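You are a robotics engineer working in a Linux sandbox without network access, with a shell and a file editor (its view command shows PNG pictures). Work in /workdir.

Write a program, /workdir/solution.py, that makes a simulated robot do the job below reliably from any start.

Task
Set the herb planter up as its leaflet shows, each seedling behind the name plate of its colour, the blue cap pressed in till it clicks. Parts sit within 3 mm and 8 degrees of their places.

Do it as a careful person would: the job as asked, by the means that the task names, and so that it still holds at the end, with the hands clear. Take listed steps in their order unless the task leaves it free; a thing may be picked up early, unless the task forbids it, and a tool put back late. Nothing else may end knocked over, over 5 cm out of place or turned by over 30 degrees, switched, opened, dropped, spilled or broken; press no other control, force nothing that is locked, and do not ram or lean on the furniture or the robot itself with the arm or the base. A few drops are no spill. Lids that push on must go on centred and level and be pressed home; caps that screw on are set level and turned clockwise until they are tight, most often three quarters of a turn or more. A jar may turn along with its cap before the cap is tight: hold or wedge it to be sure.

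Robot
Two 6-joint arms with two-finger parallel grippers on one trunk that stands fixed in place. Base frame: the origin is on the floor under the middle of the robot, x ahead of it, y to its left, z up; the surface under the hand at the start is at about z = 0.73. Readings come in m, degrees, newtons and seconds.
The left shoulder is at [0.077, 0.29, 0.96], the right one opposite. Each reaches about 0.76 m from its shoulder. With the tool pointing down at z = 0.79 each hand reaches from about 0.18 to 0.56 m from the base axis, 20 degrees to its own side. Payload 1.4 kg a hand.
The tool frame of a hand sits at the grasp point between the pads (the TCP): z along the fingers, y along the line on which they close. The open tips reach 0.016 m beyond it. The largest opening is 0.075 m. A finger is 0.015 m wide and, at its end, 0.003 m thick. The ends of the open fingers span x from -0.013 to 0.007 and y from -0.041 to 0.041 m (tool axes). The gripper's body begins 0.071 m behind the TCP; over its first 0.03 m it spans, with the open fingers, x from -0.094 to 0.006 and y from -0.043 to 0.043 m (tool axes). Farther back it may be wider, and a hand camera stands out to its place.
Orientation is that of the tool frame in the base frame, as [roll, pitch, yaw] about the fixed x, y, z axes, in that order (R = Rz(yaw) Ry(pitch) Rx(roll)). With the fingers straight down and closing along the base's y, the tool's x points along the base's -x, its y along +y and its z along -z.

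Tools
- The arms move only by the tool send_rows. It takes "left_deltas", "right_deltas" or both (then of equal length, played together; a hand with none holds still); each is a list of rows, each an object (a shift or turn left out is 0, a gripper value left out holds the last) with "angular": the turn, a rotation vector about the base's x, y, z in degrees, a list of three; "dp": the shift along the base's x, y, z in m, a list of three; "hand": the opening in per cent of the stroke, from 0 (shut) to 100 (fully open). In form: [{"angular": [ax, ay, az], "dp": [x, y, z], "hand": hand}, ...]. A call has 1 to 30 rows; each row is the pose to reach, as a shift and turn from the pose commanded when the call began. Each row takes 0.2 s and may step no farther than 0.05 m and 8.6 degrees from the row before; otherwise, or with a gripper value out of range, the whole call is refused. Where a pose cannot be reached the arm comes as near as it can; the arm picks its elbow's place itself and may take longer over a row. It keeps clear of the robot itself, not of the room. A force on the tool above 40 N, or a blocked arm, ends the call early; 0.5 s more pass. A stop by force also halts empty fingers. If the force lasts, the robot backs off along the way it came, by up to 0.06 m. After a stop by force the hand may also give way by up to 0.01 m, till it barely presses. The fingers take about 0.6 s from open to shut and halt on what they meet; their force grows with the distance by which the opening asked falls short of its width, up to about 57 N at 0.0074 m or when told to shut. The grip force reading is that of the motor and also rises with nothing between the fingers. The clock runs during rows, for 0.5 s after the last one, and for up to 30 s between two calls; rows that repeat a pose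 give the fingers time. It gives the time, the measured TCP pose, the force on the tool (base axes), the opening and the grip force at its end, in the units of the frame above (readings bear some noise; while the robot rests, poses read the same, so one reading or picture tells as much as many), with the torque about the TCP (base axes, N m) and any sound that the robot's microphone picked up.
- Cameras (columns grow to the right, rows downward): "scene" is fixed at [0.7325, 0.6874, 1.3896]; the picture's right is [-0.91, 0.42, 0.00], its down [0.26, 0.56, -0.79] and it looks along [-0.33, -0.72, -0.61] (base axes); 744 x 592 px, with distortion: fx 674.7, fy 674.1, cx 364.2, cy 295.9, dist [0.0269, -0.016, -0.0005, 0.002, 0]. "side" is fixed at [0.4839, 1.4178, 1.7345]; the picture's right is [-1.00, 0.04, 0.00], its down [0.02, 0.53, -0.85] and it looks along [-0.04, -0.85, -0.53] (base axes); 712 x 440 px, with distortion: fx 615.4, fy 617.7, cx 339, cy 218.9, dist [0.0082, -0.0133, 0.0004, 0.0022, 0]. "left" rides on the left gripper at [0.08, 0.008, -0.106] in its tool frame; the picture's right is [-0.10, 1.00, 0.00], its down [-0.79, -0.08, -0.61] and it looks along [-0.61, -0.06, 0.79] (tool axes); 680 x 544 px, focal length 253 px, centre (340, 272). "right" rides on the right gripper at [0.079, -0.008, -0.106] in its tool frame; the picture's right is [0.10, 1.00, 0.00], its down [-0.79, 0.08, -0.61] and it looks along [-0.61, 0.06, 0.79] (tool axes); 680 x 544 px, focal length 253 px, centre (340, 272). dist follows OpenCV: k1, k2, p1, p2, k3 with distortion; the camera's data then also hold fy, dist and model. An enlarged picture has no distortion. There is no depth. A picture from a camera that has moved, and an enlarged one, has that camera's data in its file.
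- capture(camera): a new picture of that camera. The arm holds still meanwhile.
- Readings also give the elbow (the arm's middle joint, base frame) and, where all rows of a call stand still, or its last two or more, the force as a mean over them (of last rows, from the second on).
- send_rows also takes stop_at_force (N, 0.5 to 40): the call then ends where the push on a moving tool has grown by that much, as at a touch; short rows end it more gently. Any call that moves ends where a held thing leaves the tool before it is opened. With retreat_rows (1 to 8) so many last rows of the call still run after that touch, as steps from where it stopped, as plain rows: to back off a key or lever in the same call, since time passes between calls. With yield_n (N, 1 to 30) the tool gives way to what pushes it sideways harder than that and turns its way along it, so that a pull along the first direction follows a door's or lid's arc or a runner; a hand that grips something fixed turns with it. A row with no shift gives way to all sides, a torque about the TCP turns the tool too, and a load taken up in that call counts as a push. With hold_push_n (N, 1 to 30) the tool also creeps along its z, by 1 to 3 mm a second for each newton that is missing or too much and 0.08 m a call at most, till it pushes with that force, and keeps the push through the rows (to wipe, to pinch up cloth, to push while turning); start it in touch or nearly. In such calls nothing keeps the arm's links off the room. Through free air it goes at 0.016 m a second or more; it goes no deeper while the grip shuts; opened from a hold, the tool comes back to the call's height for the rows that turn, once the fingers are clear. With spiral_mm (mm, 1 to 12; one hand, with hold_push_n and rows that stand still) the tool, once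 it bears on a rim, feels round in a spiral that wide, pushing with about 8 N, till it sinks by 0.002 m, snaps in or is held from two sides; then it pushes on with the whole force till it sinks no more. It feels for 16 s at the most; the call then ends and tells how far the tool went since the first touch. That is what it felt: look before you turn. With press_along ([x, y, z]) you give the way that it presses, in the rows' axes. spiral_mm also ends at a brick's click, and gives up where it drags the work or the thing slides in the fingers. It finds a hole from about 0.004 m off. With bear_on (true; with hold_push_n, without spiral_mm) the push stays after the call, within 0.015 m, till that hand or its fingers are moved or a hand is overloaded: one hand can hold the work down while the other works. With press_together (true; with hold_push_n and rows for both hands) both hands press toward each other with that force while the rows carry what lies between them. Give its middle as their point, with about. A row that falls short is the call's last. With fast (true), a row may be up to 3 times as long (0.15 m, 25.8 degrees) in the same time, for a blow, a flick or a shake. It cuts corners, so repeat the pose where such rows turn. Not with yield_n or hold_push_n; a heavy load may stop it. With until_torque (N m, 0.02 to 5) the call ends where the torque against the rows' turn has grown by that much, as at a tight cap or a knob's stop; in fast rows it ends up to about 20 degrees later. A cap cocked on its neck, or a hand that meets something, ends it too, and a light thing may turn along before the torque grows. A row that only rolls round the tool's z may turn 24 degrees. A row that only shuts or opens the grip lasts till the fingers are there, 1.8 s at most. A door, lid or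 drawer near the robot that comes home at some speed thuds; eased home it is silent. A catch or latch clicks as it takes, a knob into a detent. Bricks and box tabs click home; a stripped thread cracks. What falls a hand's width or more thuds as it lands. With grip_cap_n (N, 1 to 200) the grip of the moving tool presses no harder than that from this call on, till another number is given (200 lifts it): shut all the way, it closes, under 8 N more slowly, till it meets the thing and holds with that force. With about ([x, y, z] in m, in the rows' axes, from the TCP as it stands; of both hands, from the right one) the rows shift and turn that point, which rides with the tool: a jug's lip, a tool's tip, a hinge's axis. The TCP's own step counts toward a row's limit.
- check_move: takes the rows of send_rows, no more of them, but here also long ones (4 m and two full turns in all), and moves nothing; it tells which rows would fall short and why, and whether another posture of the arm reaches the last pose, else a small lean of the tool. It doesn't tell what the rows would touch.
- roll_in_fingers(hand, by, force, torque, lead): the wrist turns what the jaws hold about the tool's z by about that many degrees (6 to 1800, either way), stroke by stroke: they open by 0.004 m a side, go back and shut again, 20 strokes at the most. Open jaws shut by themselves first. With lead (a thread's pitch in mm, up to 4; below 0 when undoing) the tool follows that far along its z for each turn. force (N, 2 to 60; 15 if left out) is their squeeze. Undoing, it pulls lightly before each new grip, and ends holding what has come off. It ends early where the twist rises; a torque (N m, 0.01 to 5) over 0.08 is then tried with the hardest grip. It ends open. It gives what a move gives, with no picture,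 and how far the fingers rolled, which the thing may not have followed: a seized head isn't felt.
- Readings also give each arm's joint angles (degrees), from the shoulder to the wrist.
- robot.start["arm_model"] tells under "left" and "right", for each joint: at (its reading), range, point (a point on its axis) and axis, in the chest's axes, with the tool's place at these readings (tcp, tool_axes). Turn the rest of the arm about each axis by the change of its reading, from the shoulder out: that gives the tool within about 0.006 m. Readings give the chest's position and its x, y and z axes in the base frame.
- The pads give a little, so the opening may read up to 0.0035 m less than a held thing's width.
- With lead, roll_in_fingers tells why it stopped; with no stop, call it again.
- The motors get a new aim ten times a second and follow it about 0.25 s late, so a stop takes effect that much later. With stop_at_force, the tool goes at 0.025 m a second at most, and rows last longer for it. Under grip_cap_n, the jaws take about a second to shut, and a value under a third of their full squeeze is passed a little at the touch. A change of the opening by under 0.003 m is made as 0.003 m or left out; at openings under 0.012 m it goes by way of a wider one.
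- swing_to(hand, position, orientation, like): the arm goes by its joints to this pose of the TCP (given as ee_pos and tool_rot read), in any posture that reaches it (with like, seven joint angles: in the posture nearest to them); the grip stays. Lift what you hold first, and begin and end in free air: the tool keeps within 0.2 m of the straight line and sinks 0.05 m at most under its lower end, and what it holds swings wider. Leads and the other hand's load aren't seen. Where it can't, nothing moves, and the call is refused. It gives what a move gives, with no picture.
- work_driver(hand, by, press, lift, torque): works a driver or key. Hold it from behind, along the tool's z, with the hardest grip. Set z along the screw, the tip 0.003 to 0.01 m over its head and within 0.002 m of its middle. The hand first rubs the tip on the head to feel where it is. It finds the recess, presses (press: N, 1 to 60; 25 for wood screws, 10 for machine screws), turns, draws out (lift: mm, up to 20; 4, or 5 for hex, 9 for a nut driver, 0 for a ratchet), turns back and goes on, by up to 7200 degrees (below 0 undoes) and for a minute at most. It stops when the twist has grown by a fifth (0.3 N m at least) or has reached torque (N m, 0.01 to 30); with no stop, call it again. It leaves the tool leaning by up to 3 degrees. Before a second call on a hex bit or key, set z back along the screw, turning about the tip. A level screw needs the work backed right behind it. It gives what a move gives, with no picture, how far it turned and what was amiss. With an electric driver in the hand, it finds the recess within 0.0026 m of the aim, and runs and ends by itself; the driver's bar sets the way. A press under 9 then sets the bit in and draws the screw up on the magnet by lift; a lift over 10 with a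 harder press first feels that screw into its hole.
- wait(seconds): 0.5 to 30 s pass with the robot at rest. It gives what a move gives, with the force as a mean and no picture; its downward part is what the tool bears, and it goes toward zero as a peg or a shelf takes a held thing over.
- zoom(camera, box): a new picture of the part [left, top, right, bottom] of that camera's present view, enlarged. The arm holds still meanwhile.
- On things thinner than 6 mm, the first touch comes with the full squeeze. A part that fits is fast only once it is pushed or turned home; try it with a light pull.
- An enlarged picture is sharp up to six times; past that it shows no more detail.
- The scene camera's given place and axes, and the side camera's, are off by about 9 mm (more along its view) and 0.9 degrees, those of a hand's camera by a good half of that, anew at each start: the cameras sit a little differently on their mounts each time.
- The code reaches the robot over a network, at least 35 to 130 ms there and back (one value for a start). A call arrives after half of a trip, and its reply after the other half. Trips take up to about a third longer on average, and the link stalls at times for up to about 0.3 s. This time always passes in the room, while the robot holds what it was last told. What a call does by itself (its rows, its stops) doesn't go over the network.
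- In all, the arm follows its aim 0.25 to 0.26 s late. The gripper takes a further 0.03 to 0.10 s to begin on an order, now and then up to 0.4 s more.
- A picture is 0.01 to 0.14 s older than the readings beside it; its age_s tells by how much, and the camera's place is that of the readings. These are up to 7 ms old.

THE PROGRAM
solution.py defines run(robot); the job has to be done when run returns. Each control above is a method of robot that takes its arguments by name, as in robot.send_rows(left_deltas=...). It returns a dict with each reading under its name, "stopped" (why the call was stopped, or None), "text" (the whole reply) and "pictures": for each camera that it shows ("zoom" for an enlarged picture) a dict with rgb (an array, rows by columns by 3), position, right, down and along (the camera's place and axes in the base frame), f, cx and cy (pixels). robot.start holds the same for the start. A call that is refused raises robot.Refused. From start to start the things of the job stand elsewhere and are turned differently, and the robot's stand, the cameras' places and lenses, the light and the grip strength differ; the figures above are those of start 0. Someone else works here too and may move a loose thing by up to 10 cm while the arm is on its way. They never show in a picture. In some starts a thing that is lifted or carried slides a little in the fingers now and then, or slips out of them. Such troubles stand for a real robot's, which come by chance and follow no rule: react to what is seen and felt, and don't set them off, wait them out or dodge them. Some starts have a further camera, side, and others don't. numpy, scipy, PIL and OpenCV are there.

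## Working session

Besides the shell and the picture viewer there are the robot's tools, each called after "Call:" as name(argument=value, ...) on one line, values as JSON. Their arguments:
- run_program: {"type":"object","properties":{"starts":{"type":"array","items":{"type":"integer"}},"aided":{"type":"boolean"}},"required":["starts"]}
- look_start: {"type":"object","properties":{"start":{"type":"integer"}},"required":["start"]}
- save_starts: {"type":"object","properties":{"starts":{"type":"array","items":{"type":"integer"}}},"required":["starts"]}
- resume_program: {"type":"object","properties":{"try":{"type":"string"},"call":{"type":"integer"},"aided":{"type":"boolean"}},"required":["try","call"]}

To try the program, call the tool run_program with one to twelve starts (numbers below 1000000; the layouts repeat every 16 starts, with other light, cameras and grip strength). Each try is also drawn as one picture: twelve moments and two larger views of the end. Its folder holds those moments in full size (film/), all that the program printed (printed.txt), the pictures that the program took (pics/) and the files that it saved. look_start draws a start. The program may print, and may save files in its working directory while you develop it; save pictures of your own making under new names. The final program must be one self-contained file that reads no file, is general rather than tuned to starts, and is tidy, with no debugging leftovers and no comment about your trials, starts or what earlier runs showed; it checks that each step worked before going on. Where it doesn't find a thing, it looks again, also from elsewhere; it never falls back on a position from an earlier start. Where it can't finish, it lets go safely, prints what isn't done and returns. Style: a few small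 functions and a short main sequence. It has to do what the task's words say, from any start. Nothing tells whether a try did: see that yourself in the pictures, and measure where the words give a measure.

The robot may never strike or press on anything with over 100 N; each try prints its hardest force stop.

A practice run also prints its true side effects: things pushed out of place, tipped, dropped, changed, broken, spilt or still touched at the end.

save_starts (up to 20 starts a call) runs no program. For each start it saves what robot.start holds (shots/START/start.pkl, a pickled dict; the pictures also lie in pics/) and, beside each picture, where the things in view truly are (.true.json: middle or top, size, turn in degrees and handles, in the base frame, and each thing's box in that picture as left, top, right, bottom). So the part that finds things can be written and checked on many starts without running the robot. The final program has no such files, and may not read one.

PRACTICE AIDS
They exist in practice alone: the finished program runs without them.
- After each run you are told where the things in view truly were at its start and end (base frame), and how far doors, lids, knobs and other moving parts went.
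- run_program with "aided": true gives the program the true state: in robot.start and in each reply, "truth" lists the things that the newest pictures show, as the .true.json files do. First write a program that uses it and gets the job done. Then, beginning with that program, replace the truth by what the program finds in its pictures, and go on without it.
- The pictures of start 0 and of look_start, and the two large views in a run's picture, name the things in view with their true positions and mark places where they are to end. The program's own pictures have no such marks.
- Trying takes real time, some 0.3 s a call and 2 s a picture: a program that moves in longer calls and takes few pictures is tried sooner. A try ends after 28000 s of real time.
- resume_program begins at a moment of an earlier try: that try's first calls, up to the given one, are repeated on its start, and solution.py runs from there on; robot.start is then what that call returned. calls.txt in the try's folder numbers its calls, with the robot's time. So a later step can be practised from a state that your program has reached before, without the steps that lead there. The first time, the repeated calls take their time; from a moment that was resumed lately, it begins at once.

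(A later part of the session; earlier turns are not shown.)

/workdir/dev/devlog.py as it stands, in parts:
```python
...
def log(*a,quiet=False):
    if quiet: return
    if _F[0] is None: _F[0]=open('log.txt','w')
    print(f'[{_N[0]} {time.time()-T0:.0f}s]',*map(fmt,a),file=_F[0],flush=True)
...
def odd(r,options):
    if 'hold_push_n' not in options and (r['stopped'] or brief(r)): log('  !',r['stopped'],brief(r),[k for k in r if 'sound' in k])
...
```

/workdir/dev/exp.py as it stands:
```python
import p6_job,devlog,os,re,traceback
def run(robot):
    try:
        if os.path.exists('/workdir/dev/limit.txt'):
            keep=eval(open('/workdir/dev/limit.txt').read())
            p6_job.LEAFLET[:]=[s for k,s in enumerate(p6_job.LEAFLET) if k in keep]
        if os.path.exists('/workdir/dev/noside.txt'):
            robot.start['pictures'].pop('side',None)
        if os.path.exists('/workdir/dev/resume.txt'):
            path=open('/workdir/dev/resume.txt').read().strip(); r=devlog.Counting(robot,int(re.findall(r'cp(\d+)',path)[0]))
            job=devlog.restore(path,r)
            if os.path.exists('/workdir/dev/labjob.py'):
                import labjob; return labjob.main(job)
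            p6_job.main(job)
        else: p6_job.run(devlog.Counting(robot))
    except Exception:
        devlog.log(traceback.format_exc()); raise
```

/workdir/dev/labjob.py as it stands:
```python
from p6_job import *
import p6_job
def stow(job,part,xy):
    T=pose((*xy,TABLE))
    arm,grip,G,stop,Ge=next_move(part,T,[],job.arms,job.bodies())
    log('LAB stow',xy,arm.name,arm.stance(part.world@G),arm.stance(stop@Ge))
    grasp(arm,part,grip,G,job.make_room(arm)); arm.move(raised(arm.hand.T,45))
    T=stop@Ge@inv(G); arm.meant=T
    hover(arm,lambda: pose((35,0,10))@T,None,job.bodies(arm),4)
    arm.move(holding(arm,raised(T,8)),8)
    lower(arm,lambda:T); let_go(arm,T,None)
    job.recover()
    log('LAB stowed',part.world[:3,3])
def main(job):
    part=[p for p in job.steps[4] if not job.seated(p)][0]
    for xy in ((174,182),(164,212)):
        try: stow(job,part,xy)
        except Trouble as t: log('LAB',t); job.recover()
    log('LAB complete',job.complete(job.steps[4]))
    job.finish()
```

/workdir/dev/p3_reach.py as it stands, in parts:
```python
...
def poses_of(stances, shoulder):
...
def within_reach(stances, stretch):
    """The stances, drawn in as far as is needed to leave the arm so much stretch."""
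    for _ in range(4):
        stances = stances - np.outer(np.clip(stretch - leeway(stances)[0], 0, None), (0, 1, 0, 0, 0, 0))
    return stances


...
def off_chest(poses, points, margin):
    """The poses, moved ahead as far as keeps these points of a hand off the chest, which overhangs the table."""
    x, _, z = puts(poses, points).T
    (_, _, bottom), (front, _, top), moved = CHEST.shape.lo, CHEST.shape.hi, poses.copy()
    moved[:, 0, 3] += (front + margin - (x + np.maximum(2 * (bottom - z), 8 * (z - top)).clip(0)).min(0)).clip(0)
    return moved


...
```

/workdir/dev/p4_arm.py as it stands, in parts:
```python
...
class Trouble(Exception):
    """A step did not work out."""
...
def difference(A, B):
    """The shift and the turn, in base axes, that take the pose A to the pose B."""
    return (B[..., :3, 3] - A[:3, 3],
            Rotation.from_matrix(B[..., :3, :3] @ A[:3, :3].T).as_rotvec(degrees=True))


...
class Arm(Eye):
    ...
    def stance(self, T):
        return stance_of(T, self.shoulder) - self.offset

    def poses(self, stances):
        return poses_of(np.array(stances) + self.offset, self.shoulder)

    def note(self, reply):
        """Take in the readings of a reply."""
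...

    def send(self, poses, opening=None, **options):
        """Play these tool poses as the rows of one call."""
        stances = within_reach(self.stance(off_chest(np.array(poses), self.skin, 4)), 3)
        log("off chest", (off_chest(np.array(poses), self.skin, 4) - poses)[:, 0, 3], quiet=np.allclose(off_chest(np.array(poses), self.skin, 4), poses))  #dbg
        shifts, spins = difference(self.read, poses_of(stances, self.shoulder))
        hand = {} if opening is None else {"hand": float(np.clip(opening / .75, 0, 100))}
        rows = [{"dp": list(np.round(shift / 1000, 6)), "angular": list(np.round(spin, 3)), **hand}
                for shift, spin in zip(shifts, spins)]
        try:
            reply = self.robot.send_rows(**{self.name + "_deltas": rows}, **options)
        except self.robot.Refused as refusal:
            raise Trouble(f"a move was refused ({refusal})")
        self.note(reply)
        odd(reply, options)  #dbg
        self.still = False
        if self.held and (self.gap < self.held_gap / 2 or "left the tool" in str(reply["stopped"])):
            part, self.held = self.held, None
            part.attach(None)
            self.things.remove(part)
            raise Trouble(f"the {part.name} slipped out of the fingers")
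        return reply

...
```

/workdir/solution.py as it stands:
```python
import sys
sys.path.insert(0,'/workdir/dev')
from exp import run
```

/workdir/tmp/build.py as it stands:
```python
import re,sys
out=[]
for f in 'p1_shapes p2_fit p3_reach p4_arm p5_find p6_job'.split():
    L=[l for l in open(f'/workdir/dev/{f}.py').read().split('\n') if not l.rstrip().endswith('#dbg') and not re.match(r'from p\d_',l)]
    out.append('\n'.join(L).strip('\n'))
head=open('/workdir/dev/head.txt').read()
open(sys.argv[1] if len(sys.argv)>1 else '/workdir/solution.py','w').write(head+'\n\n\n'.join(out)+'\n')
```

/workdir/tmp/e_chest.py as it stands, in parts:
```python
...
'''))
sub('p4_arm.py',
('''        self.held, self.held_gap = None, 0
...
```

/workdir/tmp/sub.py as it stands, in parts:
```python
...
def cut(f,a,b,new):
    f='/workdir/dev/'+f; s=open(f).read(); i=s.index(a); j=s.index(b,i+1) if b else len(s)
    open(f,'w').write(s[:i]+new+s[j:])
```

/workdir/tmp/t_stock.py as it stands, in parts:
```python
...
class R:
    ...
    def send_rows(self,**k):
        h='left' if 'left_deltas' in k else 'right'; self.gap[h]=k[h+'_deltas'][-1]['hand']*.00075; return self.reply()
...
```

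```bash
cd /workdir; grep -rl "check_move" runs/00*/calls.txt runs/01*/calls.txt | head; for f in $(grep -rl "check_move" runs/00*/calls.txt runs/01*/calls.txt | head -6); do d=$(dirname $f); echo == $d; grep -i -m3 "body" $d/printed.txt | cut -c1-400; grep -n "check_move" $d/solution.py | head -3;  done; grep -h "robot's body" runs/0[4-7]*/log.txt | cut -c1-170 | sort | uniq | head -20
```

```text
runs/003_start0/calls.txt
runs/008_start8/calls.txt
runs/009_start5/calls.txt
== runs/003_start0
32:    r=robot.check_move(left_deltas=[dict(dp=[.3,-.2,0])]); print(r)
== runs/008_start8
[30, 200, 775, 180, 0, 0] right hand would fall short: row 1 (row 1: the arm would meet the robot's body; short by 0.01 m and 1.0 degrees; no clear posture reaches the last pose from here; it does with the tool turned by [-8.0, 13.0, 0.0] degrees about the base axes)
[60, 260, 775, 180, 0, 0] right hand would fall short: row 1 (row 1: the arm would meet the robot's body; short by 0.072 m and 16.0 degrees; no clear posture reaches the last pose from here)
== runs/009_start5
[5 946s]   ! None left hand out of reach, approached as far as the arm can: row 3 (row 3: the arm would meet the robot's body; short by 0.009 m and 0.0 degrees) []
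[5 949s]   ! None left hand out of reach, approached as far as the arm can: row 1 (row 1: the arm would meet the robot's body; short by 0.004 m and 0.0 degrees) []
[5 950s]   ! None left hand out of reach, approached as far as the arm can: row 1 (row 1: the arm would meet the robot's body; short by 0.004 m and 0.0 degrees) []
[5 954s]   ! None left hand out of reach, approached as far as the arm can: row 1 (row 1: the arm would meet the robot's body; short by 0.01 m and 0.0 degrees) []
```

```bash
cd /workdir/tmp; cat > e_chest2.py <<'E'
from sub import *
cut('p4_arm.py','''    def send(self, poses''','''        self.note(reply)
        odd(''','''    def rows(self, poses, opening):
        """A call's rows for these tool poses. Near the chest they keep off it as far as the arm needs."""
        def keeping_off(margin):
            stances = within_reach(self.stance(off_chest(poses, self.skin, margin)), 3)
            return {self.name + "_deltas": [
                {"dp": list(np.round(shift / 1000, 6)), "angular": list(np.round(spin, 3)), **hand}
                for shift, spin in zip(*difference(self.read, poses_of(stances, self.shoulder)))]}

        hand = {} if opening is None else {"hand": float(np.clip(opening / .75, 0, 100))}
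        if not np.array_equal(off_chest(poses, self.skin, 30), poses):
            for margin in (4, 10, 16, 22, 30):
                if "robot's body" not in self.robot.check_move(**keeping_off(margin))["text"]:
                    log("off chest", margin, (off_chest(poses, self.skin, margin) - poses)[:, 0, 3])  #dbg
                    return keeping_off(margin)
            log("off chest: no margin helps")  #dbg
        return keeping_off(4)

    def send(self, poses, opening=None, **options):
        """Play these tool poses as the rows of one call."""
        try:
            reply = self.robot.send_rows(**self.rows(np.array(poses), opening), **options)
        except self.robot.Refused as refusal:
            raise Trouble(f"a move was refused ({refusal})")
''')
E
cat sub.py; python3 e_chest2.py; sed -n '/def rows/,/def follow/p' ../dev/p4_arm.py
```

```text
def sub(f,*pairs):
    f='/workdir/dev/'+f; s=open(f).read()
    for a,b in pairs:
        assert a in s,(f,a)
        s=s.replace(a,b)
    open(f,'w').write(s)
def cut(f,a,b,new):
    f='/workdir/dev/'+f; s=open(f).read(); i=s.index(a); j=s.index(b,i+1) if b else len(s)
    open(f,'w').write(s[:i]+new+s[j:])
    def rows(self, poses, opening):
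        """A call's rows for these tool poses. Near the chest they keep off it as far as the arm needs."""
        def keeping_off(margin):
            stances = within_reach(self.stance(off_chest(poses, self.skin, margin)), 3)
            return {self.name + "_deltas": [
                {"dp": list(np.round(shift / 1000, 6)), "angular": list(np.round(spin, 3)), **hand}
                for shift, spin in zip(*difference(self.read, poses_of(stances, self.shoulder)))]}

        hand = {} if opening is None else {"hand": float(np.clip(opening / .75, 0, 100))}
        if not np.array_equal(off_chest(poses, self.skin, 30), poses):
            for margin in (4, 10, 16, 22, 30):
                if "robot's body" not in self.robot.check_move(**keeping_off(margin))["text"]:
                    log("off chest", margin, (off_chest(poses, self.skin, margin) - poses)[:, 0, 3])  #dbg
                    return keeping_off(margin)
            log("off chest: no margin helps")  #dbg
        return keeping_off(4)

    def send(self, poses, opening=None, **options):
        """Play these tool poses as the rows of one call."""
        try:
            reply = self.robot.send_rows(**self.rows(np.array(poses), opening), **options)
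        except self.robot.Refused as refusal:
            raise Trouble(f"a move was refused ({refusal})")
        self.note(reply)
        odd(reply, options)  #dbg
        self.still = False
        if self.held and (self.gap < self.held_gap / 2 or "left the tool" in str(reply["stopped"])):
            part, self.held = self.held, None
            part.attach(None)
            self.things.remove(part)
            raise Trouble(f"the {part.name} slipped out of the fingers")
        return reply

    def follow(self, path, *pace, **options):
```

Call:
resume_program(try="075_start347", call=536)

```text
start 347: the program crashed; ended at 582 s after 58 calls; force stops 0; side effects: none; picture: runs/077_start347/film.png
truly, at the start (base frame, m): planter lid middle [0.58, 0.218, 0.738], turned 149.0 degrees; growing cup middle [0.206, 0.146, 0.752], turned 152.0 degrees; basil seedling middle [0.633, -0.059, 0.772], turned 84.0 degrees; basil name plate middle [0.423, -0.07, 0.754], turned -61.0 degrees; growing cup middle [0.238, 0.258, 0.752], turned -168.0 degrees; chives seedling middle [0.713, -0.024, 0.772], turned -72.0 degrees; chives name plate middle [0.349, 0.061, 0.754], turned -61.0 degrees; growing cup middle [0.341, 0.271, 0.752], turned -46.0 degrees; thyme seedling middle [0.602, -0.116, 0.772], turned -37.0 degrees; thyme name plate middle [0.386, -0.004, 0.754], turned -61.0 degrees; dipstick middle [0.492, -0.112, 0.77], turned -50.0 degrees; filler cap middle [0.555, -0.161, 0.74], turned -23.0 degrees; plum jar middle [0.152, 0.301, 0.753], turned -63.0 degrees; lemon jar middle [0.212, 0.361, 0.753], turned -45.0 degrees; label rack middle [0.386, -0.004, 0.738], turned -61.0 degrees; planter trough middle [0.485, 0.075,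 0.761], turned -45.0 degrees
truly, at the end (base frame, m): planter lid middle [0.496, 0.085, 0.793], turned -45.0 degrees; growing cup middle [0.476, 0.105, 0.787], turned 68.0 degrees; basil seedling middle [0.633, -0.059, 0.772], turned 84.0 degrees; basil name plate middle [0.392, 0.112, 0.756], turned -45.0 degrees; growing cup middle [0.172, 0.182, 0.752], turned -156.0 degrees; chives seedling middle [0.713, -0.024, 0.772], turned -72.0 degrees; chives name plate middle [0.437, 0.067, 0.756], turned -45.0 degrees; growing cup middle [0.431, 0.15, 0.787], turned -93.0 degrees; thyme seedling middle [0.602, -0.116, 0.772], turned -37.0 degrees; thyme name plate middle [0.482, 0.021, 0.756], turned -45.0 degrees; dipstick middle [0.579, 0.003, 0.783], turned -38.0 degrees; filler cap middle [0.557, 0.024, 0.804], turned -23.0 degrees; fig jar middle [0.272, 0.421, 0.753], turned -27.0 degrees; lemon jar middle [0.212, 0.361, 0.753], turned -45.0 degrees; address label middle [0.332, 0.53, 0.805], turned -45.0 degrees; plum jar middle [0.152, 0.301, 0.753], turned -63.0 degrees
Traceback (most recent call last):
  File "/workdir/dev/exp.py", line 13, in run
    import labjob; return labjob.main(job)
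                          ~~~~~~~~~~~^^^^^
  File "/workdir/dev/labjob.py", line 17, in main
    try: stow(job,part,xy)
         ~~~~^^^^^^^^^^^^^
  File "/workdir/dev/labjob.py", line 5, in stow
    arm,grip,G,stop,Ge=next_move(part,T,[],job.arms,job.bodies())
    ^^^^^^^^^^^^^^^^^^
TypeError: cannot unpack non-iterable NoneType object
```

```bash
cd /workdir; grep -v "moving\|turn " runs/077_start347/log.txt | cut -c1-230 | head -90
```

```text
[0 1s] LAB stow (174, 182) left [-12.2 314.1 -70.7 214.    2.1  -1.1] [-25.1 268.1 -70.7 211.3  16.3 -21.6]
[1 12s] pick 2 0.67 [ 0.2 -0.6 51.9 -0.6 -0.7 -0. ] [-0.2  8.7  1.4  0.7 -2.   0.8]
[1 20s] refind cup 3 0.70 0.70 [ 0. -0.  0. -0. -0. -0.]
[2 20s] pick 2 0.68 [ 1.1 -0.2 22.7  0.1 -0.  -0. ] [-0.2  8.7  1.5  0.6 -1.9  0.7]
[3 26s] pick 2 0.73 [-0.2  0.4 -1.2  0.2  0.2 -0.2] [-0.2  8.7  1.3  0.6 -1.9  0.7]
[3 35s] held 49.00 0.67 [-0.3  0.8 -0.1 -1.2 -0.1 -0.7]
[3 40s] route 9 7 3.29 917.27
[3 40s] off chest 4 [0. 0. 0. 0. 0. 0. 0. 0. 0. 0. 0. 0.]
[4 57s] hover [-0.2  2.2 19.5 -0.6  1.6 -0.3] None [79. 81. 91. 87. 83.] [-0.8  0.9  0.4 -1.1 -0.4 -0.4]
[4 59s] off chest 4 [0. 0. 0. 0. 0. 0. 0. 0. 0.]
[5 71s] hover [-0.9  0.2  1.4 -0.9 -0.3 -0.1] None [82. 78. 94. 87. 89.] [-0.8  0.9  0.5 -0.8 -1.  -0.2]
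[5 72s] off chest 4 [0. 0. 0. 0. 0. 0. 0.]
[5 77s] off chest 4 [0. 0. 0.]
[5 79s] lowering [ 0.4 -0.4  0.3  0.3 -0.3  0.1]
[5 79s] lower 0.00 [ 0.4 -0.4  0.3  0.3 -0.3  0.1]
[5 79s] off chest 4 [0. 0.]
[5 81s] off chest 16 [ 0.   1.1  7.3 17.9 22.3 22.3]
[5 82s] off chest 4 [0. 0.]
[5 83s] off chest 4 [0. 0. 0. 0. 0. 0.]
[5 87s] off chest 4 [0. 0. 0. 0. 0. 0. 0. 0. 0. 0. 0. 0. 0. 0. 0. 0. 0. 0.]
[6 103s] LAB stowed [174.6 183.4 730. ]
[6 103s] Traceback (most recent call last):
  File "/workdir/dev/exp.py", line 13, in run
                          ~~~~~~~~~~~^^^^^
  File "/workdir/dev/labjob.py", line 17, in main
    try: stow(job,part,xy)
         ~~~~^^^^^^^^^^^^^
  File "/workdir/dev/labjob.py", line 5, in stow
    arm,grip,G,stop,Ge=next_move(part,T,[],job.arms,job.bodies())
    ^^^^^^^^^^^^^^^^^^
TypeError: cannot unpack non-iterable NoneType object
```

```bash
cd /workdir; sed -i 's/((174,182),(164,212))/((174,182),)/' dev/labjob.py
```

```text
(no output)
```

Call:
resume_program(try="075_start347", call=536)

```text
start 347: the program ran to its end; ended at 648 s after 141 calls; force stops 0; side effects: none; picture: runs/078_start347/film.png
truly, at the start (base frame, m): planter lid middle [0.58, 0.218, 0.738], turned 149.0 degrees; growing cup middle [0.206, 0.146, 0.752], turned 152.0 degrees; basil seedling middle [0.633, -0.059, 0.772], turned 84.0 degrees; basil name plate middle [0.423, -0.07, 0.754], turned -61.0 degrees; growing cup middle [0.238, 0.258, 0.752], turned -168.0 degrees; chives seedling middle [0.713, -0.024, 0.772], turned -72.0 degrees; chives name plate middle [0.349, 0.061, 0.754], turned -61.0 degrees; growing cup middle [0.341, 0.271, 0.752], turned -46.0 degrees; thyme seedling middle [0.602, -0.116, 0.772],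 turned -37.0 degrees; thyme name plate middle [0.386, -0.004, 0.754], turned -61.0 degrees; dipstick middle [0.492, -0.112, 0.77], turned -50.0 degrees; filler cap middle [0.555, -0.161, 0.74], turned -23.0 degrees; plum jar middle [0.152, 0.301, 0.753], turned -63.0 degrees; lemon jar middle [0.212, 0.361, 0.753], turned -45.0 degrees; label rack middle [0.386, -0.004, 0.738], turned -61.0 degrees; planter trough middle [0.485, 0.075, 0.761], turned -45.0 degrees
truly, at the end (base frame, m): planter lid middle [0.496, 0.085, 0.793], turned -45.0 degrees; growing cup middle [0.476, 0.104, 0.787], turned 68.0 degrees; basil seedling middle [0.633, -0.059, 0.772], turned 84.0 degrees; basil name plate middle [0.392, 0.112, 0.756], turned -45.0 degrees; growing cup middle [0.52, 0.059, 0.787], turned -75.0 degrees; chives seedling middle [0.713, -0.024, 0.772], turned -72.0 degrees; chives name plate middle [0.437, 0.067, 0.756], turned -45.0 degrees; growing cup middle [0.431, 0.15, 0.787], turned -93.0 degrees; thyme seedling middle [0.602, -0.116, 0.772], turned -37.0 degrees; thyme name plate middle [0.482, 0.021, 0.756], turned -45.0 degrees; dipstick middle [0.578, 0.002, 0.783], turned -38.0 degrees; filler cap middle [0.556, 0.024, 0.804], turned -23.0 degrees; fig jar middle [0.272, 0.421, 0.753], turned -27.0 degrees; lemon jar middle [0.212, 0.361, 0.753], turned -45.0 degrees; address label middle [0.332, 0.53, 0.805], turned -45.0 degrees; plum jar middle [0.152, 0.301, 0.753], turned -63.0 degrees
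Not seen in place: basil seedling, chives seedling, thyme seedling.
```

```bash
cd /workdir; sed -n '/LAB stowed/,$p' runs/078_start347/log.txt | grep -v "moving\|turn " | cut -c1-230 | head -70
```

```text
[6 103s] LAB stowed [174.8 183.7 730. ]
[6 104s] --- call 596 cup 3
[6 104s] cup 3 left final width 51.40 depth 9 [-25.6 242.5 -44.6 199.7  12.8 -24.3] [-13.6 483.6 -10.3 174.2  25.9 -99.3]
[6 107s] off chest 4 [0. 0. 0. 0. 0. 0. 0. 0. 0. 0. 0. 0. 0. 0. 0. 0.]
[7 117s] pick 2 0.81 [31.6  8.5 47.6 -2.   0.4 -0.5] [ 0.9  9.8 -2.8  2.  -1.6  2. ]
[7 118s] off chest 10 [ 0.   0.   8.5 13.8 13.8 10.7 10.7 10.7  7.3  7.3  4.1  3.2]
[8 127s] pick 2 0.95 [ 4.6  0.3 22.3 -0.1 -0.   0.1] [ 1.  10.  -2.7  2.1 -1.7  2.1]
[8 127s] off chest 10 [3.2 4.9 3.3 0.  0.  0.  0.  0.  0. ]
[8 134s] refind cup 3 0.00 0.00 [0. 0. 0. 0. 0. 0.]
[8 134s] help False
[9 139s] pick 5 0.93 [0.2 0.1 1.  0.1 0.1 0. ] [ 1.  10.  -2.6  2.1 -1.7  2.1]
[9 140s] off chest 4 [0. 0.]
[9 148s] held 49.00 nan [0. 0. 0. 0. 0. 0.]
[9 148s] off chest 10 [ 0.   0.  10.8 28.3 28.3 28.3]
[9 153s] route 9 7 3.54 924.84
[9 153s] off chest 4 [0. 0. 0. 0. 0. 0. 0. 0. 0. 0. 0. 0. 0. 0. 0. 0. 0. 0. 0. 0.]
[9 171s] refind cup 3 1.00 1.02 [ 0.  -0.1  0.2 -0.5 -0.9 -1.7]
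[10 177s] hover [-8.8 10.9 17.   1.9  1.  -0.6] 1.07 [92. 97. 98. 97. 94.] [ 1.  -0.  -0.2 -0.   0.9 -0. ]
[11 195s] hover [-1.1  0.1  2.6 -0.2  0.6  0.1] 1.06 [96. 99. 97. 92. 94.] [ 1.  -0.  -0.3 -0.   1.1 -0. ]
[11 201s] lowering [ 0.7 -0.3  0.5  0.3  0.1  0.2]
[11 201s] lower 7.00 [ 0.7 -0.3  0.5  0.3  0.1  0.2]
[12 210s] before release [-0.2 -1.3  7.2 -0.5 -0.4  0. ] [ 1.2  0.1 -0.5  0.5  0.9  0.2]
[12 214s] lowering [ 0.5  1.1 -1.3  0.5 -0.2  0.2]
[12 216s] lowering [ 1.4  0.3 -0.9  0.5 -0.3  0.2]
[12 218s] lowering [ 1.2  0.8 -0.7  0.2 -0.1  0.2]
[12 220s] lowering [-0.4  1.6 -1.8  0.1  0.3  0.2]
[12 223s] lowering [-0.6  0.3 -1.   0.   0.1 -0.1]
[12 223s] lower 7.00 [-0.6  0.3 -1.   0.   0.1 -0.1]
[13 233s] before release [-0.2  1.2  5.3  0.  -0.   0. ] [ 1.2  0.1 -0.6  0.6  0.9  0.3]
[14 249s] placed [102. 101. 105. 104.  98.] [ 0.1  1.   0.2  0.2  0.1 -0. ]
[14 249s] LAB complete True
[15 263s] end basil plate [-0.   0.6 -0.5 -0.2  0.2 -0.8] chives plate [ 0.9 -0.1 -0.6 -0.1  0.1 -0.7] thyme plate [-1.1  0.9 -0.6  0.2  0.4 -0.7] lid [ 0.5  0.  -0.5 -0.3  0.2 -0.2] cap [ 0.  -0.2  0.2 -0.  -0.1  0. ] dipstick [ 
```

```bash
cd /workdir; mv dev/labjob.py tmp/lab_chest.py; rm dev/resume.txt; python3 tmp/build.py; python3 -c "
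import ast;ast.parse(open('solution.py').read())"; awk 'length>120' solution.py | head; grep -n "dbg\|log(\|open(\|snap(\|dump(" solution.py; python3 -m pyflakes solution.py 2>/dev/null | head; diff tmp/run074_solution.py solution.py; cp solution.py tmp/run079_solution.py
```

```text
309:            self.pyramid.append(np.array(edge_maps(np.log(self.soft)) + colour_maps(self.rgb / self.white)))
587a588,589
> CHEST = Body(np.eye(4), Block((0, -420, 806), (168, 420, 854)))
> TRUNK = Body(np.eye(4), Block((0, -420, 700), (144, 420, 854)))
645a648,655
> def off_chest(poses, points, margin):
>     """The poses, moved ahead as far as keeps these points of a hand off the chest, which overhangs the table."""
>     x, _, z = puts(poses, points).T
>     (_, _, bottom), (front, _, top), moved = CHEST.shape.lo, CHEST.shape.hi, poses.copy()
>     moved[:, 0, 3] += (front + margin - (x + np.maximum(2 * (bottom - z), 8 * (z - top)).clip(0)).min(0)).clip(0)
>     return moved
> 
> 
844c854
<         self.held, self.held_gap = None, 0
---
>         self.held, self.held_gap, self.bumps = None, 0, 0
850a861,865
>     @property
>     def skin(self):
>         """Points on the hand and on what it holds, in the tool frame."""
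>         return np.vstack([self.hand.shape.skin] + ([put(self.held.T, self.held.shape.skin)] if self.held else []))
> 
870a886,900
>     def rows(self, poses, opening):
>         """A call's rows for these tool poses. Near the chest they keep off it as far as the arm needs."""
>         def keeping_off(margin):
>             stances = within_reach(self.stance(off_chest(poses, self.skin, margin)), 3)
>             return {self.name + "_deltas": [
>                 {"dp": list(np.round(shift / 1000, 6)), "angular": list(np.round(spin, 3)), **hand}
>                 for shift, spin in zip(*difference(self.read, poses_of(stances, self.shoulder)))]}
> 
>         hand = {} if opening is None else {"hand": float(np.clip(opening / .75, 0, 100))}
>         if not np.array_equal(off_chest(poses, self.skin, 30), poses):
>             for margin in (4, 10, 16, 22, 30):
>                 if "robot's body" not in self.robot.check_move(**keeping_off(margin))["text"]:
>                     return keeping_off(margin)
>         return keeping_off(4)
> 
873,876d902
<         shifts, spins = difference(self.read, poses_of(within_reach(self.stance(np.array(poses)), 3), self.shoulder))
<         hand = {} if opening is None else {"hand": float(np.clip(opening / .75, 0, 100))}
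<         rows = [{"dp": list(np.round(shift / 1000, 6)), "angular": list(np.round(spin, 3)), **hand}
<                 for shift, spin in zip(shifts, spins)]
878c904
<             reply = self.robot.send_rows(**{self.name + "_deltas": rows}, **options)
---
>             reply = self.robot.send_rows(**self.rows(np.array(poses), opening), **options)
894a921
>             self.bumps += bool(reply["stopped"])
927,928c954
<         points = np.vstack([self.hand.shape.skin] + ([put(self.held.T, self.held.shape.skin)] if self.held else []))
<         ends, ways = np.array([self.hand.T, T]), []
---
>         points, ends, ways = self.skin, np.array([self.hand.T, T]), []
935a962
>             path = off_chest(path, points, (norm(path[:, None, :3, 3] - ends[:, :3, 3]).min(1) / 2).clip(0, 25))
1227,1228c1254,1256
<     poses = np.array([raised(T, dz) for dz in range(45, 80, 5)])
<     return poses[clearances(puts(poses, Hand(opening).skin), bodies, 20).min(1).clip(0, 20).argmax()]
---
>     skin = Hand(opening).skin
>     poses = off_chest(np.array([raised(T, dz) for dz in range(45, 80, 5)]), skin, 25)
>     return poses[clearances(puts(poses, skin), bodies, 20).min(1).clip(0, 20).argmax()]
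1244c1272,1276
<     arm.travel(standoff(planned @ G, grip.opening, bodies), bodies, opening=grip.opening)
---
>     try:
>         arm.travel(standoff(planned @ G, grip.opening, bodies), bodies, opening=grip.opening)
>     except Trouble:
>         arm.shunned.append(planned @ G)
>         raise
1442,1443d1473
< CHEST = Body(np.eye(4), Block((0, -420, 806), (168, 420, 854)))
< TRUNK = Body(np.eye(4), Block((0, -420, 700), (144, 420, 854)))
1626c1656
<                 if all(map(self.seated, step)):
---
>                 if all(map(self.seated, step)) or sum(arm.bumps for arm in self.arms) > 3:
```

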